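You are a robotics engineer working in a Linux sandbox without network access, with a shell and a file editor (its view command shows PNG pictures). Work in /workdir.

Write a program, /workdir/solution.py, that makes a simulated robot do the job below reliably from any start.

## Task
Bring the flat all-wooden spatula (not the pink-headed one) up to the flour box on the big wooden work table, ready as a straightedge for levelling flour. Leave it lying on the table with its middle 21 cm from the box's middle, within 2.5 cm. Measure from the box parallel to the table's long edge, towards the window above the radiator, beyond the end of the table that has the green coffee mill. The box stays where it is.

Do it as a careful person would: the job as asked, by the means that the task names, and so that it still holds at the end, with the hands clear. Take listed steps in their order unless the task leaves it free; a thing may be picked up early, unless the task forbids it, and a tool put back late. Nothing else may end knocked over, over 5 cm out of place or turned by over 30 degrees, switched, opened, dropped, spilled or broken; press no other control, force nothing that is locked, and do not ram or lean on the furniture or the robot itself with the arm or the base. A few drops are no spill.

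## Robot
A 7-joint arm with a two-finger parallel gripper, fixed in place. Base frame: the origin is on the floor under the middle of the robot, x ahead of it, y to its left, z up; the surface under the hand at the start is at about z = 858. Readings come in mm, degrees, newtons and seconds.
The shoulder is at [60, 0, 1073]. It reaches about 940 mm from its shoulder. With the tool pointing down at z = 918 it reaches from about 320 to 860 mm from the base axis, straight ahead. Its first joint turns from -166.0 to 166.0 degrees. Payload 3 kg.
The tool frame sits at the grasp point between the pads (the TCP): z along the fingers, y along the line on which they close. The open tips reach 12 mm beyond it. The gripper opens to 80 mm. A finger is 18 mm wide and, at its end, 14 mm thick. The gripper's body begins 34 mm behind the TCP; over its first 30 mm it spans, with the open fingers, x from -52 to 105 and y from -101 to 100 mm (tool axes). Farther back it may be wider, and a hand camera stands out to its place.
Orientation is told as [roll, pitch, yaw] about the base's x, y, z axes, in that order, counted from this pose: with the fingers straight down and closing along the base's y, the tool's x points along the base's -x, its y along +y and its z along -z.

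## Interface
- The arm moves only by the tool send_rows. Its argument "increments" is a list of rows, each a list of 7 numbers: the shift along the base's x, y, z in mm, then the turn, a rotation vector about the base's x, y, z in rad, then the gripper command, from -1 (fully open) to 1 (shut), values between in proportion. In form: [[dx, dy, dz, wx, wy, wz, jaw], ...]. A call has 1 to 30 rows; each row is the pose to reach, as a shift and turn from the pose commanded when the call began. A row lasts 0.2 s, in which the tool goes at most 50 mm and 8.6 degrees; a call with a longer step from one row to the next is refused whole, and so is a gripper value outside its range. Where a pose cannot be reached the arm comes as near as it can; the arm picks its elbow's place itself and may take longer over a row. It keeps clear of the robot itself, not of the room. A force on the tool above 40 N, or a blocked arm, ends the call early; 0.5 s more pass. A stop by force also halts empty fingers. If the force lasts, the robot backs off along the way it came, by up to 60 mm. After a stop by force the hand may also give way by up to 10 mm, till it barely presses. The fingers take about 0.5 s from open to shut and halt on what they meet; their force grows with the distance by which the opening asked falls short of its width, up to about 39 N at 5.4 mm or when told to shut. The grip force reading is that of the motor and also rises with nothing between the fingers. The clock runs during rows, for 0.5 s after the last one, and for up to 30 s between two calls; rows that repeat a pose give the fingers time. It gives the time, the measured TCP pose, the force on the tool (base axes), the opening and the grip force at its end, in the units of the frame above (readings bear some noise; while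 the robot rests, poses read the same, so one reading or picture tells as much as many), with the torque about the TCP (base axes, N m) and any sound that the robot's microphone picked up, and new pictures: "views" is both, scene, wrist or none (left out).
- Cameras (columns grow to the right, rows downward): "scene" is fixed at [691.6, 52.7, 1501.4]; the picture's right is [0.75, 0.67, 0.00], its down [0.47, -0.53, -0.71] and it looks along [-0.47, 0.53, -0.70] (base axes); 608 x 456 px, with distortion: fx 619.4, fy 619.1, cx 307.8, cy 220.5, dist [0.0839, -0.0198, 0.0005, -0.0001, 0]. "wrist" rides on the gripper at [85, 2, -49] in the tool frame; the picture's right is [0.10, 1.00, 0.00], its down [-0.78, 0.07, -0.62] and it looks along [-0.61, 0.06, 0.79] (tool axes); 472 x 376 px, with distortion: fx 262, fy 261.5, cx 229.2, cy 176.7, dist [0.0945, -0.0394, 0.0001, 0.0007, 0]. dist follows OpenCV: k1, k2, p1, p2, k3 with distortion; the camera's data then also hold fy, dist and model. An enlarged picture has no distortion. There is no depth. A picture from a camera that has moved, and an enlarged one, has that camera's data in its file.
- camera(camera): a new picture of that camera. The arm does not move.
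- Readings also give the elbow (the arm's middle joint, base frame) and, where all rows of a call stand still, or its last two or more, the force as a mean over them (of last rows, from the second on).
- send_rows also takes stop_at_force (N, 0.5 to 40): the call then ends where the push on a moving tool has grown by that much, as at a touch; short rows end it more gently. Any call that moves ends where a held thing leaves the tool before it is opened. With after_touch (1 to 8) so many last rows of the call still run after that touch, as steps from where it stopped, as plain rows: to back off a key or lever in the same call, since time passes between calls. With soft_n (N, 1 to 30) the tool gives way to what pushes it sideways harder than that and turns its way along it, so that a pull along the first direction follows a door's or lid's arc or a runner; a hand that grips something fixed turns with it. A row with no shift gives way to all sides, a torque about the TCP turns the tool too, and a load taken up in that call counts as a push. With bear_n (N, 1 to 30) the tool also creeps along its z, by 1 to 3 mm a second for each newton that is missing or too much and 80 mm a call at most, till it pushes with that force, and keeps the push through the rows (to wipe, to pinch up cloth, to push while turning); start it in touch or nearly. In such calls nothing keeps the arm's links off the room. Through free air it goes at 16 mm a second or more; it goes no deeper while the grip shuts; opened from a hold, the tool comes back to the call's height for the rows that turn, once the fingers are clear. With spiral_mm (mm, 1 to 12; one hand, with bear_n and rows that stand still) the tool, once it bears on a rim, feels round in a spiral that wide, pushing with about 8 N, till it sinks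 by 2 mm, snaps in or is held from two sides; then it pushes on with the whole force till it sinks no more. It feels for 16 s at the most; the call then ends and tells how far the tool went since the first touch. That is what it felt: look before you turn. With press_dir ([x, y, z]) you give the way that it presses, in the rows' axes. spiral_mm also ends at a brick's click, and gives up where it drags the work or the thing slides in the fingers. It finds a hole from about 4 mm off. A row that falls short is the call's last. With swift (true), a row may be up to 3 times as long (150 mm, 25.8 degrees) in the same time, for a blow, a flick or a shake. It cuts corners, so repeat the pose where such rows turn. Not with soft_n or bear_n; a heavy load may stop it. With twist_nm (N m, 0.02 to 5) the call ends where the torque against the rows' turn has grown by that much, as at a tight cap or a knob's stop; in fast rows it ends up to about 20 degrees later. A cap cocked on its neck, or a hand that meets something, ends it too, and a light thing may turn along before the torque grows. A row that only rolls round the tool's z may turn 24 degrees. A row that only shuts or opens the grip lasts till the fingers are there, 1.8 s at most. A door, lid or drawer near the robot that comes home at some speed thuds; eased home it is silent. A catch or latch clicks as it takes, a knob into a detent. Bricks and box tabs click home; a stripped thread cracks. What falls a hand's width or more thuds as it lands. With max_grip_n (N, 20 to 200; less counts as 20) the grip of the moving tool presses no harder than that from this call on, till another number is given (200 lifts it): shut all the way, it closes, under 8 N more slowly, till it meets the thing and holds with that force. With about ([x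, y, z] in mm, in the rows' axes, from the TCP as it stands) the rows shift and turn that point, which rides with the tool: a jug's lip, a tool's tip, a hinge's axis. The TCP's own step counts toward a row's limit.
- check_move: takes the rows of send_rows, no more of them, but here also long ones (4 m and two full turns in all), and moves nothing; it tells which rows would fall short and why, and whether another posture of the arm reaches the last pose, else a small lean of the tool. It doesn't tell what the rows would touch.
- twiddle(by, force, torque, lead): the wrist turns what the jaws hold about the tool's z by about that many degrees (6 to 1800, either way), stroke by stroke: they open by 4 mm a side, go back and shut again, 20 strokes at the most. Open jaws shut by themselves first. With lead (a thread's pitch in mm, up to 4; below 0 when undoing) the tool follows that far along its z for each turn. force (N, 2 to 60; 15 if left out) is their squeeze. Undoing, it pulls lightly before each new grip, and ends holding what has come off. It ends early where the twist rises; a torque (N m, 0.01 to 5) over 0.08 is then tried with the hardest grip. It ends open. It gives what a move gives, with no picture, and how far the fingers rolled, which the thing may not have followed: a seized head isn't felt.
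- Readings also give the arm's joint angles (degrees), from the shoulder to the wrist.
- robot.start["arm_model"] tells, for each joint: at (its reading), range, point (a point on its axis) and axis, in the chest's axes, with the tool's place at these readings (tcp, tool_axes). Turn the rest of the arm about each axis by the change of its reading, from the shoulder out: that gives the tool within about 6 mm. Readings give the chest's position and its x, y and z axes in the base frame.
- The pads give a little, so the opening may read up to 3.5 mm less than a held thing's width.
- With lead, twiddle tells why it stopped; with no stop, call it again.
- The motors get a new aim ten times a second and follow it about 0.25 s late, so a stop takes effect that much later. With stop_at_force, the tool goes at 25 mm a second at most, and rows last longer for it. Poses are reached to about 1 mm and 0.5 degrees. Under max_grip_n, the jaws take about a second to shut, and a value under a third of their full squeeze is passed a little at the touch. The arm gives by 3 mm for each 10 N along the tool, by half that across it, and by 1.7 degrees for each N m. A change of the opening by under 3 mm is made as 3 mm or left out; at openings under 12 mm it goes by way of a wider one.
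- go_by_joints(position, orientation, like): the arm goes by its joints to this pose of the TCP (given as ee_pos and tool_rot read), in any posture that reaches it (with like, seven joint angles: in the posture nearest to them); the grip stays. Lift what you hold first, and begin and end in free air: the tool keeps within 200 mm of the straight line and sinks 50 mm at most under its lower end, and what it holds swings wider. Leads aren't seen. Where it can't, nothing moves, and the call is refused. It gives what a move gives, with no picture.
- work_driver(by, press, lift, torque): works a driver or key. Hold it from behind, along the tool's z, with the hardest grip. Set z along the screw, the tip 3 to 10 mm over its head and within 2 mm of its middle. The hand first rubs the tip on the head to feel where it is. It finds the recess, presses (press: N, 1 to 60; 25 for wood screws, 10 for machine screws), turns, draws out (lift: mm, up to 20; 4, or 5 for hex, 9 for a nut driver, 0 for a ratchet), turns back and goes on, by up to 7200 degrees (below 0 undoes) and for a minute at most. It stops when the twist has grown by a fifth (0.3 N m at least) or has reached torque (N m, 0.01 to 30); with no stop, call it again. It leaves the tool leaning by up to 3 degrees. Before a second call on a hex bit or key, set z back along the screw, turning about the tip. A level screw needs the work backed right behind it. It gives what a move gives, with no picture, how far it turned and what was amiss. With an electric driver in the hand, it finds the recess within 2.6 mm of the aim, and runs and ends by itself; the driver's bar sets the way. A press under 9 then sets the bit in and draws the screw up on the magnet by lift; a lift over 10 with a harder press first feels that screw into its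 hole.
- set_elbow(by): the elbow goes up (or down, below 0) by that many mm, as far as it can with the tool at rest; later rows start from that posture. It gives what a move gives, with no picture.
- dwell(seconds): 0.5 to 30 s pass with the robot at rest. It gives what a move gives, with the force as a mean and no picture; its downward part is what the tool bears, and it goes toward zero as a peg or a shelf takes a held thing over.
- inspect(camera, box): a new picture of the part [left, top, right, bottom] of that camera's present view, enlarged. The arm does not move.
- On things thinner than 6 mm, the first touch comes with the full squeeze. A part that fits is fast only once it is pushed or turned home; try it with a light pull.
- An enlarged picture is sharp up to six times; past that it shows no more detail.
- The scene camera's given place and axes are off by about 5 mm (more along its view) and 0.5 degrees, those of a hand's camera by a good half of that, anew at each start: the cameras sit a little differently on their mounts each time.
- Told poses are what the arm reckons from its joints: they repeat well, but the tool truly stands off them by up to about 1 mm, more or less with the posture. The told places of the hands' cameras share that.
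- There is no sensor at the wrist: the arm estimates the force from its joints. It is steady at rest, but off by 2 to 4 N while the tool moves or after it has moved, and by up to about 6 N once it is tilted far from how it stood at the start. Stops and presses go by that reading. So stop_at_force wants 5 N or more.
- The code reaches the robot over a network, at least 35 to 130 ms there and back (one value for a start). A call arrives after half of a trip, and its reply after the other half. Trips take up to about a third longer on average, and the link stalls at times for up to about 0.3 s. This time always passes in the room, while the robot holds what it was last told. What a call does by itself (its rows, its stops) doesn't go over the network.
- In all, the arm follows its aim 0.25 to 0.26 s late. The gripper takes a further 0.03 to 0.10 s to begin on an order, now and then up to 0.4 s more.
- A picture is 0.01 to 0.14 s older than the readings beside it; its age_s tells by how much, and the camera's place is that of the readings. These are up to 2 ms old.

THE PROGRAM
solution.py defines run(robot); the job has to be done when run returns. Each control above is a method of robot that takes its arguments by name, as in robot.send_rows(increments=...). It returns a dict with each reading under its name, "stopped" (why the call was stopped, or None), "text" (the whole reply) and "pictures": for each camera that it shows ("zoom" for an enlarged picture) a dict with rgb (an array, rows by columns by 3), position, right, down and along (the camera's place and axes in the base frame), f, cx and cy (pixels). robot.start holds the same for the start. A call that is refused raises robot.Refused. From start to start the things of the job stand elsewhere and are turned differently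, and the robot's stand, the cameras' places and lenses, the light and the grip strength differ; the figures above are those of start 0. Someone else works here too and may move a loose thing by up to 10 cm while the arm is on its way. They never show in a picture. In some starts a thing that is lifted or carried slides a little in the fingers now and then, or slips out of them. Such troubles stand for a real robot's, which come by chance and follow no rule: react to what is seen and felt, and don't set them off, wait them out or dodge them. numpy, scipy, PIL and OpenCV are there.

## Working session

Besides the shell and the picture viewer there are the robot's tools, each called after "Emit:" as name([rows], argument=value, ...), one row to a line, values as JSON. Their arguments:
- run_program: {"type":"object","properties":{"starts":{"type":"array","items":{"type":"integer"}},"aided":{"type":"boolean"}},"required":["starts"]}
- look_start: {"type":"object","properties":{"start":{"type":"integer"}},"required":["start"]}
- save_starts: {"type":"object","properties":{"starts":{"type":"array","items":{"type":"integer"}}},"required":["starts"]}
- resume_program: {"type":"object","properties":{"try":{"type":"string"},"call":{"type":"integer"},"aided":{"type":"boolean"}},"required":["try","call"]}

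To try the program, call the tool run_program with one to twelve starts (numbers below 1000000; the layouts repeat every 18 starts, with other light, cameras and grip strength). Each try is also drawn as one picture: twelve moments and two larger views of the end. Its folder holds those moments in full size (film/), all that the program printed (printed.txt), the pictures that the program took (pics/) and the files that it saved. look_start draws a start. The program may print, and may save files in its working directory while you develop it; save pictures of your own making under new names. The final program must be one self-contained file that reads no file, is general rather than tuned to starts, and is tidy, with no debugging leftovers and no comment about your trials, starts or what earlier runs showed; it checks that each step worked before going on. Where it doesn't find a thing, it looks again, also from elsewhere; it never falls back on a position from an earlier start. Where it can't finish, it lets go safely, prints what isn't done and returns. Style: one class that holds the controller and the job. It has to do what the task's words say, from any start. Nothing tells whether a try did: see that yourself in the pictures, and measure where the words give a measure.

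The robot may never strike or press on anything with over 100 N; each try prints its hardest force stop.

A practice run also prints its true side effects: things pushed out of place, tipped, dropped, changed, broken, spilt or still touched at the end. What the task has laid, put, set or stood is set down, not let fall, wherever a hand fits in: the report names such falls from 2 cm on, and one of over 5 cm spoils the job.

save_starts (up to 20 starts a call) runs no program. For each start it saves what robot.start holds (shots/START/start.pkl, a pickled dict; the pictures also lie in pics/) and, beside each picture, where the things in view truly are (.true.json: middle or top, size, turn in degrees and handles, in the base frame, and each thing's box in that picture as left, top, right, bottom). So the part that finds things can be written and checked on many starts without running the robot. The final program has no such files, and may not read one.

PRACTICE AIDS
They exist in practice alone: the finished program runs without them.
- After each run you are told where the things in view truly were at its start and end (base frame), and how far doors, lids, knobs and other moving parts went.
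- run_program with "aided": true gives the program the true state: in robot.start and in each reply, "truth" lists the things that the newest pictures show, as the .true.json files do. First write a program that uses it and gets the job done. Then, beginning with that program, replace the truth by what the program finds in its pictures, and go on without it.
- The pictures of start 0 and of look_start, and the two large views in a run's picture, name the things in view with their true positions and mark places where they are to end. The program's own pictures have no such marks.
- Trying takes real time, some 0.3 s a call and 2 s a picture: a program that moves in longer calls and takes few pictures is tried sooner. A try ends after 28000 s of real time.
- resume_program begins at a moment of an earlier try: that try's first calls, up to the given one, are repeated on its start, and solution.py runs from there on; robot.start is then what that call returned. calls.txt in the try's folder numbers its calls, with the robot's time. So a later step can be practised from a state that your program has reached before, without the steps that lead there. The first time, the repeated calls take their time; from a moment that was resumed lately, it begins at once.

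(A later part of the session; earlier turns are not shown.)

```bash
cd /workdir && wc -l job.py tail.py && cat job.py
```

```text
  797 job.py
   40 tail.py
  837 total
"""Lay the all-wooden spatula 21 cm from the flour box, towards the window above the radiator.

Lengths are in mm and angles in degrees, in the base frame. A thing's pose is (x, y, z, yaw), taken
at the middle of its underside; the hand's pose is (x, y, z, yaw, pitch), taken at the TCP.
"""
import itertools
from types import SimpleNamespace

import cv2
import numpy as np
from scipy import ndimage
from scipy.spatial.transform import Rotation

# The job.
DISTANCE = 210.0
TOLERANCE = 25.0
CLOSE_ENOUGH = 11.0
ATTEMPTS = 10

# The things. The spatula's x runs from its middle to its blade.
ROUGH_TABLE_Z = 858.0
BOX_SIZE = np.array([90.0, 70.0, 180.0])
HOLE_X = -140.5
SPATULA_OUTLINE = np.array([
    (-149.5, 0), (-147.5, -5.4), (-141.5, -8.6), (-131.5, -9.2), (-113, -6.2), (72, -5.1), (77, -6.4),
    (99, -25), (106, -28), (145, -28), (147, -25.5), (148.5, -10), (147, 10), (144, 25.5),
    (141, 28), (103, 28), (97, 25.5), (77, 6.4), (72, 5.1), (-113, 6.2), (-131.5, 9.2),
    (-141.5, 8.6), (-147.5, 5.4)])

# The robot. The hand's outline is seen from above, with its camera at -x.
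TOOL_DOWN = np.diag([-1.0, 1.0, -1.0])
SHOULDER = np.array([60.0, 0.0, 1073.0])
WRIST_BACK, WRIST_ASIDE, WRIST_REACH = 207.0, 88.0, 705.0
FINGERTIP = 12.5
HAND_OUTLINE = np.array([
    (35, -101), (55, -40), (55, 40), (35, 101), (-35, 101), (-50, 40), (-115, 28), (-115, -28),
    (-50, -40), (-35, -101)])
FINGER_CORNERS = np.array(list(itertools.product((-12, 12), (-42, -24, 24, 42), (0,))))
OPEN, AJAR, SHUT = -1.0, -0.2, 1.0
TOUCH_FORCE = 7.0

# Heights above the table.
LOOK_HEIGHT = 390.0
CLEAR_HEIGHT = 280.0
CARRY_HEIGHT = 22.0


class SpatulaJob:
    """Finds the spatula, the box and the table's window end, moves the spatula and checks it."""

    def __init__(self, robot):
        self.robot = robot
        self.state = robot.start
        self.jaw = OPEN
        self.table_z = ROUGH_TABLE_Z
        self.across = None          # bearing straight across the table, away from the robot
        self.window_side = None     # +1 if the radiator's window lies left of that, else -1
        self.box = None
        self.box_in_scene = None
        self.clutter = None
        self.failed_grips = []
        self.missed_at = []
        self.other_sides = itertools.cycle((30, 50, -45))

    # ------------------------------------------------------------------ geometry

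    @staticmethod
    def heading(yaw):
        return np.stack([np.cos(np.radians(yaw)), np.sin(np.radians(yaw))], -1)

    @staticmethod
    def bearing(place):
        """Direction of a place as seen from the shoulder."""
        return float(np.degrees(np.arctan2(place[1] - SHOULDER[1], place[0] - SHOULDER[0])))

    @staticmethod
    def apart(a, b):
        return float(np.hypot(a[0] - b[0], a[1] - b[1]))

    @staticmethod
    def placed(poses, points):
        """Points given in a thing's own frame, in the base frame for each of its poses."""
        poses = np.asarray(poses, float)[..., None, :]
        cos, sin = np.cos(np.radians(poses[..., 3])), np.sin(np.radians(poses[..., 3]))
        x, y, z = np.asarray(points, float).T
        return np.stack([poses[..., 0] + cos * x - sin * y, poses[..., 1] + sin * x + cos * y,
                         poses[..., 2] + z], -1)

    @staticmethod
    def trace(outline, count, z=0.0):
        """Evenly spaced points on an anticlockwise outline, and their outward normals."""
        loop = np.vstack([outline, outline[:1]])
        way = np.r_[0, np.cumsum(np.hypot(*np.diff(loop, axis=0).T))]
        ticks = np.linspace(0, way[-1], count + 1)
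        ring = np.stack([np.interp(ticks, way, c) for c in loop.T] + [np.full(count + 1, z)], -1)
        normals = np.cross(np.diff(ring, axis=0), [0, 0, 1])
        return (ring[1:] + ring[:-1]) / 2, normals / np.linalg.norm(normals, axis=1, keepdims=True)

    def depth(self, places):
        """How far places lie from the robot, counted straight across the table."""
        return places[..., :2] @ self.heading(self.across)

    def grid(self, middle, half, step, height=0.0):
        ticks = np.arange(-half, half + step / 2, step, dtype=float)
        x, y = np.meshgrid(middle[0] + ticks, middle[1] + ticks, indexing="ij")
        return np.stack([x, y, np.full_like(x, self.table_z + height)], -1)

    @staticmethod
    def climb(score, pose, steps, rounds=3):
        """Pattern search with shrinking steps; returns the best score and its pose."""
        moves = np.array(list(itertools.product(*[(0, -s, s) if s else (0,) for s in steps])), float)
        for _ in range(rounds):
            for _ in range(10):
                scores = score(pose + moves)
                best = int(np.argmax(scores))
                pose = pose + moves[best]
                if best == 0:
                    break
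            moves /= 2
        return float(scores[best]), pose

    # ------------------------------------------------------------------ pictures

    @staticmethod
    def lens(picture):
        return SimpleNamespace(
            rgb=picture["rgb"], position=np.array(picture["position"], float),
            axes=np.array([picture["right"], picture["down"], picture["along"]], float),
            focal=np.array([picture["f"], picture.get("fy", picture["f"])]),
            centre=np.array([picture["cx"], picture["cy"]]),
            dist=np.array(picture.get("dist", np.zeros(5)), float))

    @staticmethod
    def project(view, points):
        x, y, depth = np.moveaxis((points - view.position) @ view.axes.T, -1, 0)
        x, y = np.where(depth > 1, x, 1e3) / np.maximum(depth, 1), y / np.maximum(depth, 1)
        k1, k2, p1, p2, k3 = view.dist
        r2 = np.minimum(x * x + y * y, 2.0)
        gain = 1 + r2 * (k1 + r2 * (k2 + r2 * k3))
        u = x * gain + 2 * p1 * x * y + p2 * (r2 + 2 * x * x)
        v = y * gain + 2 * p2 * x * y + p1 * (r2 + 2 * y * y)
        return np.stack([u, v], -1) * view.focal + view.centre

    @staticmethod
    def on_plane(view, pixels, z):
        """Where the rays through these pixels meet the level z."""
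        flat = ((pixels - view.centre) / view.focal).reshape(-1, 1, 2)
        flat = cv2.undistortPoints(flat, np.eye(3), view.dist)[:, 0]
        rays = np.c_[flat, np.ones(len(flat))] @ view.axes
        return view.position + rays * (z - view.position[2]) / np.minimum(rays[:, 2:], -1e-3)

    def sample(self, view, layer, points):
        """A picture layer's value at points in the room; NaN where they are not in view."""
        pixels = self.project(view, points)
        return ndimage.map_coordinates(layer, [pixels[..., 1], pixels[..., 0]], order=1, cval=np.nan)

    def hand_mask(self, view):
        """The pixels of a wrist picture that the fingers and the gripper's body may cover."""
        axes = self.tool_turn().as_matrix() @ TOOL_DOWN
        gap = self.state["opening"] / 2
        blocks = [((-14, 14), (side * (gap - 5), side * (gap + 23 - 0.35 * z)), (z - 5, z + 5))
                  for side in (-1, 1) for z in range(12, -40, -8)]
        blocks += [((-52, 32), (y, y + 25), (-40, -30)) for y in range(-100, 100, 25)]
        mask = np.zeros(view.rgb.shape[:2], np.uint8)
        for block in blocks:
            corners = np.array(list(itertools.product(*block))) @ axes.T + self.state["ee_pos"]
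            cv2.fillConvexPoly(mask, cv2.convexHull(self.project(view, corners).astype(np.int32)), 1)
        return mask > 0

    def view(self, camera, reply=None):
        """A picture (a new one, or that of a reply) with its colours taken against the table's wood."""
        view = self.lens((reply or self.robot.camera(camera=camera))["pictures"][camera])
        log = np.log(cv2.GaussianBlur(view.rgb.astype(np.float32), (0, 0), 0.7) + 8)
        if camera == "wrist":
            log[self.hand_mask(view)] = np.nan
        points = self.grid((0, 0), 950, 15).reshape(-1, 3)
        points = points[np.abs(np.hypot(*points[:, :2].T) - 630) < 320]
        colours = np.stack([self.sample(view, log[..., k], points) for k in range(3)], -1)
        if np.isfinite(colours[:, 0]).sum() < 30:
            colours = log.reshape(-1, 3)
        wood = np.median(colours[colours[:, 0] > np.nanpercentile(colours[:, 0], 90) - 0.4], 0)
        red, green, blue = np.moveaxis(log - wood, -1, 0)
        view.light, view.pale, view.green = red, blue - red, green - 0.6 * red - 0.4 * blue
        # Depending on the light, the spatula is yellower than table and flour, or paler than the table.
        view.tones = ((red + green) / 2 + view.green - np.maximum(view.pale - 0.2, 0) * 1.5, 0.85 * blue)
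        return view

    # ------------------------------------------------------------------ the room

    def plank_direction(self, views):
        """Direction (0 to 180) of the table top's seams and grain, and so of its long edge."""
        angles = np.arange(0, 180, 0.5)
        power = np.zeros(len(angles))
        points = self.grid((0, 0), 900, 2.5)
        for view in views:
            light = self.sample(view, view.light, points)
            wood = (np.abs(self.sample(view, view.pale, points)) < 0.3) & (light > -0.45)
            wood = ndimage.binary_erosion(ndimage.binary_closing(wood, iterations=2), iterations=5)
            light = np.nan_to_num(light)
            detail = np.clip(light - cv2.GaussianBlur(light, (0, 0), 2), -0.1, 0.1)[wood]
            places = points[wood][:, :2]
            for k, normal in enumerate(self.heading(angles + 90)):
                power[k] += np.sum(np.bincount((places @ normal / 2.5 + 520).astype(int), detail) ** 2)
        return float(angles[np.argmax(power)])

    def ribbing(self, view, yaw):
        """How clearly (0 to 1) a radiator's evenly spaced upright ribs show in that direction."""
        side, up = np.meshgrid(np.arange(-600, 600, 1.5), np.arange(-360, -30, 1.5))
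        wall = np.dstack([1000 * self.heading(yaw) + side[..., None] * self.heading(yaw + 90), up])
        shade = self.sample(view, np.log(view.rgb.mean(2) + 8), view.position + wall)
        strips = ndimage.convolve1d(shade, np.full(24, 1 / 24), axis=0)[::4]
        strips -= ndimage.gaussian_filter1d(strips, 6, axis=1, truncate=2)
        tiles = np.lib.stride_tricks.sliding_window_view(strips, 128, axis=1)[:, ::8].reshape(-1, 128)
        waves = 2 * np.abs(np.fft.rfft(tiles, 1024)[:, 60:170] / 128) ** 2
        return float(np.sort(np.nan_to_num(waves.max(1) / (tiles.var(1) + 1e-5)))[-40:].mean())

    def pink_handle(self, views, head):
        """Points along the handle of the pink-headed spatula, which has nearly the table's colour."""
        poses = [(*head, yaw) for yaw in range(0, 360, 2)]
        lines = np.array([self.placed(poses, [(x, y, 0) for x in range(50, 230, 4)]) for y in (-13, 0, 13)])
        ridge = 0.0
        for view in views:
            right, middle, left = self.sample(view, np.mean(view.tones, 0), lines)
            ridge += np.nansum(np.tanh((middle - np.maximum(left, right)) / 0.1), 1)
        return lines[1, np.argmax(ridge)]

    def map_clutter(self, views, spatula):
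        """Map the table's near edge and the distance to what stands on it, box and spatula apart."""
        step = 5.0
        points = self.grid(self.box, 850, step, height=8)
        light, pale, green = (np.array([self.sample(v, getattr(v, name), points) for v in views])
                              for name in ("light", "pale", "green"))
        seen = np.isfinite(light).any(0)
        woody = (np.abs(pale) < 0.3) & (np.abs(green) < 0.09)
        lit_wood, any_wood = (woody & (light > -0.5)).any(0), (woody & (light > -1.1)).any(0)
        white = ((light > -0.5) & (pale > 0.25) & (np.abs(green) < 0.09)).any(0)

        depth = self.depth(points)
        edge = min(self.depth(self.box), self.depth(spatula)) - 20
        while edge > 0:
            strip = seen & (np.abs(depth - edge) < step)
            if np.sum(lit_wood & strip) <= 0.4 * np.sum(strip):
                break
            edge -= step

        taken = seen & ~any_wood & (depth > edge + 15) & (self.box_gap(points) > 25)
        for spot in self.placed(spatula, self.trace(SPATULA_OUTLINE * [0.95, 0.5], 70, z=8.0)[0]):
            taken &= np.linalg.norm(points - spot, axis=-1) > 14
        taken = ndimage.binary_opening(taken, iterations=2)
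        labels, count = ndimage.label(taken)
        for label in range(1, count + 1):
            blob = labels == label
            area = blob.sum() * step ** 2
            if area < 7500 and white[blob].mean() > 0.8:
                taken[blob] = False     # a dusting of flour
            elif 2500 < area < 7500 and np.nanmedian(green[:, blob]) < -0.1:
                for spot in self.pink_handle(views, points[blob].mean(0))[::2]:
                    taken |= np.linalg.norm(points - spot, axis=-1) < 10
        taken = ndimage.binary_fill_holes(taken)
        gap = step * (ndimage.distance_transform_edt(~taken) - ndimage.distance_transform_edt(taken))
        self.clutter = SimpleNamespace(gap=gap, corner=points[0, 0, :2], step=step, edge=edge)

    def clutter_gap(self, points):
        cells = np.moveaxis((points[..., :2] - self.clutter.corner) / self.clutter.step, -1, 0)
        return ndimage.map_coordinates(self.clutter.gap, cells, order=0, mode="nearest")

    def box_gap(self, points):
        """Signed distance from the box's footprint."""
        axes = self.heading(self.box[3] + np.array([0, 90]))
        beyond = np.abs((points[..., :2] - self.box[:2]) @ axes.T) - BOX_SIZE[:2] / 2
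        return np.linalg.norm(np.maximum(beyond, 0), axis=-1) + np.minimum(beyond.max(-1), 0)

    # ------------------------------------------------------------------ the box

    def box_score(self, view, poses, blur=1.0):
        """How well the box's silhouette parts pale card from wood, for each pose (1 at best)."""
        edges = []
        for axis in range(3):
            along, a, b = np.roll(np.eye(3), -axis, 0)
            for i, j, t in itertools.product((-1, 1), (-1, 1), np.linspace(-0.8, 0.8, 6)):
                edges.append(((i * a + j * b + t * along + [0, 0, 1]) * BOX_SIZE / 2, i * a, j * b))
        points, *faces = np.moveaxis(np.array(edges), 1, 0)
        spots = self.placed(poses, points)
        rays = spots - view.position
        one, other = (self.placed(poses, points + face) - spots for face in faces)
        rim = (one * rays).sum(-1) * (other * rays).sum(-1) < 0
        out = np.cross(np.cross(one, other), rays)
        out *= np.sign((out * (one + other)).sum(-1, keepdims=True))
        pixel = np.linalg.norm(rays, axis=-1, keepdims=True) / view.focal[0]
        out *= 1.3 * blur * pixel / (np.linalg.norm(out, axis=-1, keepdims=True) + 1e-9)
        probes = np.array([(spots - out)[rim], (spots + out)[rim]])
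        pale, light = self.sample(view, view.pale, probes), self.sample(view, view.light, probes)
        # Before pale things in the background, the box's top still stands out by its brightness.
< truncated lines 298-527 >
...t = pose[3] - self.bearing(pose)
        return (-100 < wrist < 190 and self.apart(pose, SHOULDER) > 290
                and self.stretch(pose + [0, 0, CARRY_HEIGHT, 0, 0]) < WRIST_REACH)

    def grip_options(self, spatula, goal):
        """Ways to take the spatula and to lay its middle on the goal, best first.

        The favourite grip is near the handle's end with the camera over the hole: there the camera
        can check the grip, and the blade reaches farthest. Leaning the hand adds a little reach.
        """
        hand = np.vstack([self.trace(HAND_OUTLINE * size, int(36 * size))[0] for size in (1.0, 0.7, 0.4)])
        options = []
        for hold, way, lean in itertools.product((-85, -105, -122, -65, -35, 0, 35, 60), (1, -1), (0, 10)):
            place = spatula[:2] + hold * self.heading(spatula[3])
            yaw = self.unwound(place, spatula[3] + 90 * (1 - way))
            pick = np.r_[place, self.table_z + FINGERTIP, yaw, -way * lean]
            pick_cost, box, rest = self.crowding(pick, hand)
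            if not self.workable(pick) or box < 8 or rest < -25:
                continue
            inland = self.depth(place) - self.clutter.edge
            cramped = self.clutter_gap(self.placed(pick, FINGER_CORNERS)).min() < 6
            pick_cost += (abs(hold + 85) / 25 + (1 - way) * 2 + lean / 7 + (max(15 - inland, 0) / 8) ** 2
                          + 15 * cramped + 5 * self.failed_grips.count((hold, way)))
            load = way * (self.trace(SPATULA_OUTLINE, 40)[0] - [hold, 0, 0])
            for turn in range(-180, 181, 6):
                put = pick + [0, 0, 0, turn, 0]
                put[:2] = goal + hold * self.heading(spatula[3] + turn)
                if self.workable(put):
                    cost, box, rest = self.crowding(put, np.r_[hand, load])
                    if box > 10 and rest > -10:
                        cost += pick_cost + abs(turn) / 90 + max(self.stretch(put) - 670, 0) / 30
                        options.append(SimpleNamespace(cost=cost, grip=(hold, way), pick=pick, put=put,
                                                       middle=-way * hold, body=np.r_[hand, load]))
        return sorted(options, key=lambda option: option.cost)

    def way_round(self, plan):
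        """The best pose to pass on the way from pick to put, or None if every way is blocked."""
        middle = (plan.pick + plan.put) / 2
        spread = range(-240, 241, 40)
        turns = np.linspace(-0.5, 0.5, 3) * (plan.put[3] - plan.pick[3])
        vias = [middle + [x, y, 0, turn, 0] for x, y, turn in itertools.product(spread, spread, turns)]
        vias = np.array([plan.pick] + [via for via in vias if self.workable(via)])
        paths = np.concatenate([np.linspace(plan.pick, vias, 24), np.linspace(vias, plan.put, 24)])
        cost, box, rest = self.crowding(paths, plan.body)
        depth = self.depth(self.placed(paths, [(plan.middle, 0, 0)]))[..., 0]
        over_table = max(self.clutter.edge + 70, min(depth[0, 0], depth[-1, 0]) - 70)
        cost += (np.maximum(over_table - depth, 0) / 15) ** 2
        length = np.linalg.norm(np.diff(paths[..., :4], axis=0) * [1, 1, 1, 2], axis=-1).sum(0)
        free = (box.min(0) > min(10, box[0, 0] - 3)) & (rest.min(0) > min(0, rest[0, 0], rest[-1, 0]) - 6)
        total = np.where(free, cost.mean(0) + cost.max(0) + length / 200, np.inf)
        return vias[np.argmin(total)] if free.any() else None

    def plan(self, spatula, goal):
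        """Choose grip and route, and bring the hand over the grip.

        If no grip reaches the goal, the spatula goes to a place short of it to be gripped anew.
        """
        lift = np.array([0, 0, CARRY_HEIGHT, 0, 0])
        for short in (0, 70, 140, 210):
            tried = []
            for plan in self.grip_options(spatula, goal - short * self.heading(self.bearing(goal))):
                if tried.count(plan.grip) >= 3:
                    continue
                tried.append(plan.grip)
                plan.via = self.way_round(plan)
                if plan.via is not None and self.travel(self.drawn_in(self.at_height(plan.pick, CLEAR_HEIGHT))):
                    if self.in_reach([plan.pick, plan.via + lift, plan.put + lift, plan.put]):
                        return plan
        return None

    # ------------------------------------------------------------------ the job's steps

    def look_along(self, side, swing, height, field):
        """Look beyond one end of the table; returns the view and how much a radiator shows there."""
        place = 480 * self.heading(self.across + swing * side)
        self.travel(np.r_[place, self.table_z + height, self.across + 70 * side, -38])
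        view, yaw = self.view("wrist"), self.across + 90 * side
        aim = self.project(view, view.position + np.r_[1000 * self.heading(yaw - 5 * side), -0.56 * height])
        half = field * view.focal * [1, 0.8]
        aim = np.clip(aim, half, view.rgb.shape[1::-1] - half)
        zoom = self.robot.inspect(camera="wrist", box=[*map(int, np.r_[aim - half, aim + half])])
        return view, self.ribbing(self.lens(zoom["pictures"]["zoom"]), yaw)

    def survey(self):
        """Find how the table runs and which end has the radiator; returns the views taken."""
        views = [self.view(camera, self.robot.start) for camera in ("scene", "wrist")]
        self.across = self.plank_direction(views) - 90
        if self.depth(self.on_plane(views[0], views[0].centre, self.table_z)[0]) < 0:
            self.across -= np.copysign(180, self.across)
        ribs = {-1: 0.0, 1: 0.0}
        for swing, height, field, margin in ((0, 340, 0.42, 0.35), (25, 420, 0.3, 0.25), (12, 380, 0.24, 0.12)):
            for side in ribs:
                view, ribbing = self.look_along(side, swing, height, field)
                views.append(view)
                ribs[side] = max(ribs[side], ribbing)
            if abs(ribs[1] - ribs[-1]) > margin:
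                self.window_side = max(ribs, key=ribs.get)
                return views
        raise RuntimeError("the radiator under the window was not found at either end of the table")

    def sightings(self, find, hints, height, turn):
        """Look at hinted places and all over the table, likeliest first; yields what shows from near by.

        A hint is a (score, place).
        """
        def from_three_sides(score, place):
            return [(score - 0.07 * k, place, extra) for k, extra in enumerate((0, 25, -20))]

        queue = [entry for hint in hints for entry in from_three_sides(*hint)]
        queue += [(score, distance * self.heading(self.across + swing), extra)
                  for score, distance, extra in ((0.58, 720, 0), (0.5, 520, -20), (0.45, 900, 20))
                  for swing in (15, 45, -15, -45)]
        visited = []
        while queue and len(visited) < 24:
            queue.sort(key=lambda entry: -entry[0])
            score, place, extra = queue.pop(0)
            ahead = self.depth(place) > 150 and 280 < self.apart(place, SHOULDER) < 1180
            if score < 0.4 or not ahead or any(self.apart(place, p) < 60 and extra == e for p, e in visited):
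                continue
            visited.append((place, extra))
            view = self.look_at(place, height, turn + extra)
            for score, pose in find(view):
                if score > 0.45 and self.apart(pose, place) < 130:
                    yield score, pose, view
                queue += from_three_sides(score, pose)

    def locate_box(self, hints):
        """The box's pose, fitted to views from two sides, and these views."""
        height = BOX_SIZE[2] / 2
        for _, pose, view in self.sightings(self.find_box, hints, height, -22):
            views = [view, self.look_at(pose, height, self.hand_pose()[3] - self.bearing(pose) + 35)]
            guesses = [pose] + [other for _, other in self.find_box(views[1])]
            fits = [self.climb(lambda p: sum(self.box_score(v, p) for v in views) / 2, guess, (4, 4, 3, 3))
                    for guess in guesses]
            score, pose = max(fits, key=lambda fit: fit[0])
            if score > 0.6 and abs(pose[2] - self.table_z) < 22:
                return pose, views
        raise RuntimeError("the flour box was not found")

    def locate_spatula(self, hints):
        """The spatula's pose, from one clear view or two fainter ones that agree, and the last view."""
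        hints = hints + self.find_spatula(self.view("scene"))
        faint = []
        for score, pose, view in self.sightings(self.find_spatula, hints, 0.0, -10):
            seen_before = any(other is not view and self.apart(pose, place) < 10 for place, other in faint)
            if score > (0.5 if seen_before else 0.6):
                return pose, view
            faint.append((pose, view))
        raise RuntimeError("the wooden spatula was not found")

    def goal(self):
        return self.box[:2] + DISTANCE * self.heading(self.across + 90 * self.window_side)

    def measure(self, box_hints, spatula_hints):
        """Look at the box, at the goal and at the spatula afresh; returns the spatula's pose."""
        first_time = self.box is None
        self.box, views = self.locate_box(box_hints)
        views.append(self.look_at(self.goal(), turn=10))
        if first_time:
            self.table_z = float(self.box[2])
            self.across += (self.plank_direction(views) - self.across) % 180 - 90
        fits = self.find_spatula(views[-1])
        if fits and fits[0][0] > 0.6 and self.apart(fits[0][1], self.goal()) < 100:
            spatula = fits[0][1]
        else:
            spatula, view = self.locate_spatula(fits + spatula_hints)
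            views += [view, self.look_at(spatula, turn=next(self.other_sides))]
        self.map_clutter(views, spatula)
        return spatula

    def holding(self):
        return self.jaw == SHUT and 6 < self.state["opening"] < 20

    def check_grip(self, plan, height):
        """See how the spatula sits in the fingers and adapt the put pose; returns whether it showed."""
        hand = self.hand_pose()
        ahead = self.heading(hand[3])
        yaw = hand[3] + 90 * (1 - plan.grip[1])
        seen = self.spatula_nearby(np.r_[hand[:2] + plan.middle * ahead, self.table_z + height, yaw])
        if seen is not None:
            slid = (seen[:2] - hand[:2]) @ ahead - plan.middle
            plan.middle += slid
            plan.put[:2] -= slid * self.heading(plan.put[3])
            plan.put = self.drawn_in(plan.put)
        return seen is not None

    def pick_up(self, plan, spatula):
        """Straddle the handle, feel for the table and grip; returns whether the spatula is held.

        The hand gives up if the handle no longer shows between its fingers, unless it gave up at
        this very place before and the view from above then proved the spatula to be there.
        """
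        proven = any(self.apart(spatula, place) < 10 for place in self.missed_at)
        self.set_jaw(AJAR)
        if self.move([self.drawn_in(self.at_height(plan.pick, h)) for h in np.linspace(235, 80, 6)]):
            hover = self.at_height(plan.pick, 38)
            arrived = any(self.move([hover], step=4, stop_at_force=TOUCH_FORCE) for _ in range(2))
            present = proven or self.spatula_nearby(spatula) is not None
            if arrived and present:
                touch = FINGERTIP + 0.14 * abs(plan.pick[4])
                early = self.feel_down(plan.pick, touch)
                surface = early if self.state["stopped"] else 0.0
                self.move([self.at_height(plan.pick, surface + touch + 1.5)])
                present = proven or self.spatula_nearby(self.at_height(spatula, surface)) is not None
                if present:
                    self.set_jaw(SHUT)
                if self.holding():
                    self.table_z += surface
                    plan.pick[2] = plan.via[2] = plan.put[2] = self.state["ee_pos"][2]
                    present = self.check_grip(plan, 0.0) or proven
                    if present:
                        return True
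            if not present:
                self.missed_at.append(spatula)
                return False
        self.failed_grips.append(plan.grip)
        return False

    def carry(self, plan):
        """Carry the spatula low over the table and lower it onto the goal, unless it slips on the way."""
        lift = np.array([0, 0, CARRY_HEIGHT, 0, 0])
        if not (self.move([plan.pick + lift], step=6) and self.holding()):
            return
        if not (self.move([plan.via + lift, plan.put + lift], step=16) and self.holding()):
            return
        self.check_grip(plan, CARRY_HEIGHT)
        if not (self.move([plan.put + lift], step=8) and self.holding()):
            return
        if self.feel_down(plan.put, plan.put[2] - self.table_z) > 8 and self.holding():
            # Something is in the way underneath: go back to where the table was free.
            self.failed_grips.append(plan.grip)
            self.move([plan.put + lift, plan.via + lift, plan.pick + lift], step=16)

    def let_go(self):
        """Set down whatever is held, release it and take the hand clear."""
        if self.jaw == SHUT and self.state["opening"] > 2:
            if self.state["ee_pos"][2] > self.table_z + FINGERTIP + 6:
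                self.feel_down(self.hand_pose(), FINGERTIP + 2)
            self.set_jaw(AJAR)
            self.move([self.hand_pose() + [0, 0, 20, 0, 0]], step=8)
        self.rise()

    def work(self):
        views = self.survey()
        spatula = self.measure([fit for view in views for fit in self.find_box(view)],
                               [fit for view in views[:2] for fit in self.find_spatula(view)])
        for _ in range(ATTEMPTS):
            if self.apart(spatula, self.goal()) < CLOSE_ENOUGH:
                break
            plan, left_at = self.plan(spatula, self.goal()), spatula
            if plan and self.pick_up(plan, spatula) and not self.box_has_moved():
                self.carry(plan)
                if not self.holding():
                    print("The spatula slipped out of the fingers; looking for it again.")
                left_at = self.placed(self.hand_pose(), [(plan.middle, 0, 0)])[0]
            self.let_go()
            spatula = self.measure([(1.0, self.box)], [(0.7, left_at)])
        miss = self.apart(spatula, self.goal())
        if miss > TOLERANCE:
            raise RuntimeError(f"the spatula still lies {miss:.0f} mm from its place by the flour box")
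        print(f"Done: the spatula lies {miss:.0f} mm from its place by the flour box.")

    def run(self):
        try:
            self.work()
        except (RuntimeError, self.robot.Refused) as problem:
            print(f"Not done: {problem}.")
            try:
                self.let_go()
            except (RuntimeError, self.robot.Refused) as stuck:
                print(f"The hand is not clear: {stuck}.")


def run(robot):
    SpatulaJob(robot).run()
```

```bash
cd /workdir && cat tail.py tr.sh cm.py; ls; ls tries 2>/dev/null | tail -15
```

```text
import pickle, time
class Dbg(SpatulaJob):
    pass
def run(robot):
    out=open('trace.txt','w'); views=[]
    def short(x):
        if isinstance(x,np.ndarray): return np.round(x,1).tolist() if x.size<8 else '..'
        if isinstance(x,(float,np.floating)): return round(float(x),2)
        if isinstance(x,(list,tuple)): return [short(k) for k in x[:5 if x and isinstance(x[0],SimpleNamespace) else 3]]
        if isinstance(x,SimpleNamespace): return {k:short(v) for k,v in vars(x).items()} if hasattr(x,'pick') else f'v{getattr(x,"n","")}'
        return x if isinstance(x,(int,str,bool,type(None))) else '.'
    def wrap(name):
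        f=getattr(SpatulaJob,name)
        def g(self,*a,**k):
            t=time.process_time(); r=f(self,*a,**k)
            if name=='view':
                r.n=len(views); views.append((a[0],{k:v for k,v in vars(r).items() if k not in('light','pale','green','tone')},{k:v for k,v in self.state.items() if k!='pictures'},self.table_z,self.across,self.box))
            if name=='map_clutter': cv2.imwrite(f'clutter{len(views)}.png',(self.clutter.gap<0).astype(np.uint8)*255); r2=self.clutter.edge
            extra=f"{short(self.hand_pose())} q{np.round(self.state['joint angles']).astype(int).tolist()} o{self.state['opening']} {(self.state['stopped'] or '')[:60]}" if name in('move','set_jaw') else (r2 if name=='map_clutter' else (short([self.box,self.table_z,self.across]) if name=='measure' else (short(last[0]) if name in('spatula_nearby','locate_box') else '')))
            print(self.state['time_s'],name,short(a) if name not in('move',) else '','->',short(r),extra,f'[{time.process_time()-t:.1f}]',file=out,flush=True)
            return r
        setattr(Dbg,name,g)
    last=[None]
    def climb(*a,**k): last[0]=SpatulaJob.climb(*a,**k); return last[0]
    Dbg.climb=staticmethod(climb)
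    for n in 'view ribbing plank_direction map_clutter find_box find_spatula spatula_nearby box_has_moved move set_jaw feel_down look_at locate_box plan measure check_grip pick_up carry'.split(): wrap(n)
    class R:
        def __getattr__(s,n):
            f=getattr(robot,n)
            if n not in('go_by_joints','check_move'): return f
            def g(**k):
                try: r=f(**k)
                except robot.Refused as e: print('REFUSED',n,short(k.get('position')),short(k.get('orientation')),e,file=out); raise
                if n=='check_move' and 'fall' in r['text']: print('CHECK',r['text'],file=out)
                return r
            return g
    try: Dbg(R()).run()
    finally: pickle.dump(views,open('views.pkl','wb'))
#!/bin/bash
# brief trace
for r in "$@"; do echo "== $r"; grep -v "set_jaw \[-\| view \| look_at\| move  -> True\|find_box\|plank_dir\|ribbing\|map_clutter\|find_spatula" runs/$r/trace.txt | sed -E "s/ (measure|locate_box|check_grip|pick_up|carry|feel_down) \[.*\] -> / \1 -> /; s/'body': '..', //; s/'//g" | cut -c1-${W:-230}; done
from rv import *
import sys,glob,re
ims=[];lab=[]
for f in sorted(sum((glob.glob('runs/'+a) for a in sys.argv[1:]),[])):
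    V=load(f[5:]);T=open(f+'/trace.txt').read()
    ns=[int(x) for x in re.findall(r"v(\d+)",re.search(r"map_clutter (.*) ->",T)[1])]
    m=re.search(r"measure .* -> (\[.*?\]) (\[\[.*\]) \[",T);sp=eval(m[1]);box,tz,ac=eval(m[2])
    last=int(re.findall(r"-> v(\d+)",T[:m.start()])[-1]);ns=sorted(set(ns+[last]))
    views=[rebuild(V[n])[1] for n in ns];p=rebuild(V[ns[0]])[0];p.box=np.array(box);p.table_z=tz;p.across=ac;p.window_side=-1
    p.map_clutter(views,np.array(sp))
    G=p.grid((p.goal()+sp[:2])/2,480,2.5)
    I=np.array([np.dstack([np.where(np.isfinite(p.sample(v,v.light,G)),p.sample(v,v.rgb[...,k].astype(float),G),np.nan) for k in (2,1,0)]) for v in views])
    a=np.nan_to_num(np.nanmedian(I,0)).astype(np.uint8);g=p.clutter_gap(G)
    a[g<0]=a[g<0]//2+np.array([0,0,127],np.uint8);a[np.abs(G[...,:2]@p.heading(ac)-p.clutter.edge)<2]=(255,255,0);a[np.abs(p.box_gap(G))<2]=(0,255,0)
    pl=eval(re.search(r"plan .* -> (\{.*\})",T)[1]);hold,way=pl['grip'];a=np.ascontiguousarray(a)
    for k,c in (('pick',(255,0,0)),('via',(255,255,255)),('put',(0,255,0))):
        for o in (np.c_[HAND_OUTLINE,0*HAND_OUTLINE[:,0]],way*(np.c_[SPATULA_OUTLINE,0*SPATULA_OUTLINE[:,0]]-[hold,0,0])):
            P=(p.placed(pl[k],o)[:,:2]-G[0,0,:2])/2.5;cv2.polylines(a,[P[:,::-1].astype(np.int32)],True,c,1)
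    ims.append(np.ascontiguousarray(a[::-1,::-1]));lab.append(f[9:])
mont(ims,4,'pics/m.png',1,lab)
boxset.pkl
cands.pkl
cm.py
col.npz
collect.py
dev.py
ds.py
fits.pkl
job.py
job_v0.py
job_v1.py
job_v2.py
job_v3.py
job_v4.py
mont.py
new.pkl
per.py
pics
runs
rv.py
shots
solution.py
stage.py
start0
t1.py
t10.py
t11.py
t12.py
t13.py
t14.py
t15.py
t16.py
t17.py
t18.py
t19.py
t2.py
t20.py
t21.py
t3.py
t4.py
t5.py
t6.py
t7.py
t8.py
t9.py
tab.py
tail.py
tr.sh
var.pkl
```

```bash
cd /workdir && sed -n 296,530p job.py
```

```text
        contrast = np.zeros(rim.shape)
        contrast[rim] = np.nan_to_num(np.tanh(step / 0.2))
        sides, shown = contrast.reshape(-1, 12, 6).mean(2), rim[:, ::6]
        return 0.8 * sides.sum(1) / np.maximum(shown.sum(1), 1) + 0.2 * np.where(shown, sides, 1).min(1)

    def find_box(self, view):
        """Likely poses of the box as (score, pose), best first."""
        points = self.grid((0, 0), 1200, 10).reshape(-1, 3)
        points = points[(np.hypot(*points[:, :2].T) < 1200) & (self.depth(points) > 250)]
        pale = np.clip(np.nan_to_num(view.pale) / 0.3, 0, 1) * (view.light > -0.9)
        points = points[self.sample(view, cv2.blur(pale, (3, 3)), points + [0, 0, 60]) > 0.2]
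        poses = np.c_[points, np.full(len(points), self.across + 90)]
        core = self.placed(poses, list(itertools.product((-25, 25), (-20, 20), range(10, 180, 40))))
        poses = poses[np.nan_to_num(self.sample(view, pale, core), nan=0.5).mean(1) > 0.6]
        scores = self.box_score(view, poses, 4.0)
        fits = []
        while len(poses) and len(fits) < 3:
            pose = poses[np.argmax(scores)]
            others = np.hypot(*(poses - pose)[:, :2].T) > 80
            poses, scores = poses[others], scores[others]
            rough = [self.climb(lambda p: self.box_score(view, p, 3.0), pose + [0, 0, 0, turn], (8, 8, 4, 8), 2)[1]
                     for turn in (0, 60, 120)]
            fits.append(max((self.climb(lambda p: self.box_score(view, p), pose, (4, 4, 3, 3)) for pose in rough),
                            key=lambda fit: fit[0]))
        return sorted((fit for fit in fits if abs(fit[1][2] - self.table_z) < 25), key=lambda fit: -fit[0])

    def box_has_moved(self):
        """Whether the scene camera shows the box somewhere else than it last was."""
        before = self.box if self.box_in_scene is None else self.box_in_scene
        for score, pose in self.find_box(self.view("scene")):
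            if score > 0.7 and self.apart(pose, self.box) < 160:
                self.box_in_scene = pose
                return self.apart(pose, before) > 35
        return False

    # ------------------------------------------------------------------ the spatula

    def spatula_contrast(self, view, poses, blur):
        """Points on the spatula's outline, and by tone and pose the contrast there and all round the hole."""
        points, normals = self.trace(SPATULA_OUTLINE, 120, z=6.0)
        reach = blur * max(1.5, np.linalg.norm(poses[0, :3] - view.position) / view.focal[0])
        hole = np.tile([HOLE_X, 0, 10], (12, 1))
        ring = hole + 6.5 * np.c_[self.heading(np.arange(0, 360, 30)), np.zeros(12)]
        wood = self.placed(poses, np.r_[points - min(reach, 4.5) * normals, ring])
        beside = self.placed(poses, np.r_[points + reach * normals, hole])
        step = np.array([self.sample(view, tone, wood) - self.sample(view, tone, beside) for tone in view.tones])
        return points, np.tanh(step[..., :-12] / 0.1), np.tanh(np.percentile(step[..., -12:], 15, axis=-1) / 0.25)

    def spatula_score(self, view, poses, blur=1.0):
        """How well the hole and both sides of handle and blade show at each pose (1 at best)."""
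        points, rim, hole = map(np.nan_to_num, self.spatula_contrast(view, poses, blur))
        side = 2 * (points[:, 0] > 72) + (points[:, 1] > 0)
        parts = np.array([rim[..., side == k].mean(-1) for k in range(4)] + [hole])
        off_table = np.maximum(np.abs(poses[:, 2] - self.table_z) - 8, 0)
        return (0.6 * parts.mean(0) + 0.4 * parts.min(0)).max(0) - 0.02 * off_table

    def pink_headed(self, view, pose):
        """Whether the blade is pinker than its handle; an overexposed one tells nothing."""
        blade = self.placed(pose, list(itertools.product((90, 105, 120), (-10, 0, 10), (6,))))
        handle = self.placed(pose, [(x, 0, 10) for x in range(-90, 21, 10)])
        tint = np.median(self.sample(view, view.green, blade)) - np.median(self.sample(view, view.green, handle))
        return not (tint > -0.08 or np.median(self.sample(view, view.rgb[..., 1].astype(float), blade)) > 248)

    def find_spatula(self, view):
        """Likely poses of the wooden spatula as (score, pose), best first.

        Its outline is swung round each dark spot that could be the hanging hole.
        """
        light = np.nan_to_num(view.light)
        disc = cv2.getStructuringElement(cv2.MORPH_ELLIPSE, (15, 15))
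        dark = cv2.GaussianBlur(cv2.morphologyEx(light, cv2.MORPH_BLACKHAT, disc), (0, 0), 1.2)
        peaks = (dark == ndimage.maximum_filter(dark, 9)) & (dark > 0.1)
        rows, columns = np.nonzero(peaks & (cv2.blur(light, (21, 21)) > -0.9))
        if not len(rows):
            return []
        holes = self.on_plane(view, np.c_[columns, rows][np.argsort(-dark[rows, columns])], self.table_z + 10)
        yaws = np.arange(0, 360, 1.5)
        guesses = []
        for hole in holes[np.hypot(*holes[:, :2].T) < 1100][:150]:
            poses = np.c_[hole[:2] - HOLE_X * self.heading(yaws), np.full(len(yaws), self.table_z), yaws]
            scores = self.spatula_score(view, poses, 2.0)
            guesses.append((scores.max(), poses[np.argmax(scores)]))
        fits = []
        for _, pose in sorted(guesses, key=lambda fit: -fit[0])[:6]:
            _, pose = self.climb(lambda p: self.spatula_score(view, p, 2.0), pose, (3, 3, 0, 1.2), 2)
            score, pose = self.climb(lambda p: self.spatula_score(view, p), pose, (2, 2, 3, 0.6))
            if not self.pink_headed(view, pose):
                pose[:3] = self.on_plane(view, self.project(view, pose[:3]), self.table_z)
                fits.append((score, pose))
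        return sorted(fits, key=lambda fit: -fit[0])

    def spatula_nearby(self, expected):
        """The spatula's pose from the part that the lowered hand sees; None if it isn't as expected."""
        view = self.view("wrist")

        def evidence(poses):
            points, rim, hole = self.spatula_contrast(view, poses, 1.5)
            distance = np.linalg.norm(self.placed(poses, points) - view.position, axis=-1)
            contrast = np.dstack([rim, hole])
            weight = np.c_[(100 / distance) ** 3, np.full(len(poses), 15)] * np.isfinite(contrast)
            return np.nansum(weight * contrast, -1).max(0), weight[0].sum(-1)

        def score(poses):
            shown, visible = evidence(poses)
            return shown / np.maximum(visible, due) - 0.002 * np.hypot(*(poses - expected)[:, :2].T)

        due = max(evidence(expected[None])[1][0], 10)
        hole_in_view = np.isfinite(self.spatula_contrast(view, expected[None], 1.5)[2]).all()
        lengthwise = range(-60, 61, 3) if hole_in_view else (0,)
        shifts = np.array(list(itertools.product(lengthwise, range(-12, 13, 2), (0,), (-3, 0, 3))))
        poses = np.c_[self.placed(expected, shifts[:, :3]), expected[3] + shifts[:, 3]]
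        fit, pose = self.climb(score, poses[np.argmax(score(poses))], (1, 1, 0, 0.5), 2)
        return pose if fit > 0.45 and self.apart(pose, expected) < 25 else None

    # ------------------------------------------------------------------ the arm

    def tool_turn(self):
        return Rotation.from_euler("xyz", self.state["tool_rot"], degrees=True)

    def unwound(self, place, yaw):
        """The same yaw, counted the way that the wrist can turn to it at that place."""
        return self.bearing(place) + (yaw - self.bearing(place) + 135) % 360 - 135

    def hand_pose(self):
        place, (_, pitch, yaw) = self.state["ee_pos"], self.state["tool_rot"]
        return np.array([*place, self.unwound(place, yaw), pitch])

    def at_height(self, pose, height):
        return np.r_[pose[:2], self.table_z + height, pose[3:]]

    def stretch(self, pose):
        """Distance from the shoulder to the wrist for a pose of the hand."""
        lean = np.radians(pose[4])
        fingers = -np.r_[np.sin(lean) * self.heading(pose[3]), np.cos(lean)]
        flange = pose[:3] - WRIST_BACK * fingers - SHOULDER
        return float(np.hypot(np.linalg.norm(np.cross(flange, fingers)) - WRIST_ASIDE, flange @ fingers))

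    def drawn_in(self, pose):
        """The pose, drawn towards the shoulder as far as needed to be in reach."""
        while self.stretch(pose) > WRIST_REACH:
            pose = pose - np.r_[3 * self.heading(self.bearing(pose)), 0, 0, 0]
        return pose

    def rows(self, poses):
        back = self.tool_turn().inv()
        turns = [Rotation.from_euler("yz", [pose[4], pose[3]], degrees=True) * back for pose in poses]
        return [[*map(float, np.r_[pose[:3] - self.state["ee_pos"], turn.as_rotvec()]), self.jaw]
                for pose, turn in zip(poses, turns)]

    def in_reach(self, poses):
        return "fall short" not in self.robot.check_move(increments=self.rows(poses))["text"]

    def move(self, goals, step=35.0, **limits):
        """Go straight from goal to goal, by at most `step` a row; returns whether the hand arrived."""
        path = [self.hand_pose()]
        for goal in goals:
            change = goal - path[-1]
            length = max(np.linalg.norm(change[:3]), 5 * np.linalg.norm(change[3:]))
            path += list(np.linspace(path[-1], goal, int(length / step) + 2)[1:])
        for first in range(1, len(path), 24):
            part = path[first:first + 24]
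            self.state = self.robot.send_rows(increments=self.rows(part), views="none", **limits)
            if self.state["stopped"] or np.linalg.norm(part[-1][:3] - self.state["ee_pos"]) > 6:
                return False
        return True

    def set_jaw(self, jaw):
        if jaw != self.jaw:
            self.jaw = jaw
            self.state = self.robot.send_rows(increments=[[0, 0, 0, 0, 0, 0, jaw]] * 3, views="none")

    def feel_down(self, pose, expected):
        """Lower the hand gently till it touches; returns how far above the expected height that was."""
        for _ in range(2):
            self.move([self.at_height(pose, expected - 9)], step=1.5, stop_at_force=TOUCH_FORCE)
            early = self.state["ee_pos"][2] - self.table_z - expected
            if early < 5:
                break
        return early

    def rise(self):
        """Take the empty hand straight up, clear of everything, and open it."""
        pose = self.hand_pose()
        height = pose[2] - self.table_z
        if height < CLEAR_HEIGHT - 10:
            levels = np.linspace(height, CLEAR_HEIGHT, int((CLEAR_HEIGHT - height) / 28) + 2)[1:]
            self.move([self.drawn_in(self.at_height(pose, level)) for level in levels])
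            if self.state["ee_pos"][2] < self.table_z + BOX_SIZE[2] + 2 * FINGERTIP:
                raise RuntimeError("the hand cannot rise clear of the table")
        self.set_jaw(OPEN)

    def travel(self, pose):
        """Go to a pose high above the table, with the elbow upright; returns whether the hand arrived."""
        self.rise()
        swing, yaw = self.bearing(pose), float((pose[3] + 180) % 360 - 180)
        try:
            self.state = self.robot.go_by_joints(
                position=[*map(float, pose[:3])], orientation=[0.0, float(pose[4]), yaw],
                like=[swing, 0.0, 0.0, 110.0, 0.0, 70.0, float(swing - pose[3])])
        except self.robot.Refused:
            if not self.in_reach(np.linspace(self.hand_pose(), pose, 5)[1:]):
                return False
        return self.move([pose])

    def look_at(self, place, height=0.0, turn=0.0):
        """A wrist view of a place from above, leaning out as far as the reach makes necessary."""
        yaw = self.bearing(place) + turn
        for pitch in range(12, -40, -3):
            back = (LOOK_HEIGHT - height) * np.tan(np.radians(29 - pitch))
            camera = np.r_[place[:2] - back * self.heading(yaw), self.table_z + LOOK_HEIGHT]
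            tcp = camera + Rotation.from_euler("yz", [pitch, yaw], degrees=True).apply([90, 0, -50])
            pose = np.r_[tcp, yaw, pitch]
            roomy = back > 200 or self.apart(place, SHOULDER) < 520
            if roomy and self.stretch(pose) < WRIST_REACH - 20 and self.apart(pose, SHOULDER) < 780:
                break
        self.travel(self.drawn_in(pose))
        return self.view("wrist")

    # ------------------------------------------------------------------ planning

    def crowding(self, poses, body):
        """Cost of a body's nearness to things at each pose, and its gaps to the box and the rest."""
        points = self.placed(poses, body)
        box, rest = self.box_gap(points).min(-1), self.clutter_gap(points).min(-1)
        return (np.maximum(50 - box, 0) / 10) ** 2 + (np.maximum(30 - rest, 0) / 12) ** 2, box, rest

    def workable(self, pose):
        wrist = pose[3] - self.bearing(pose)
        return (-100 < wrist < 190 and self.apart(pose, SHOULDER) > 290
                and self.stretch(pose + [0, 0, CARRY_HEIGHT, 0, 0]) < WRIST_REACH)

    def grip_options(self, spatula, goal):
        """Ways to take the spatula and to lay its middle on the goal, best first.

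        The favourite grip is near the handle's end with the camera over the hole: there the camera
```

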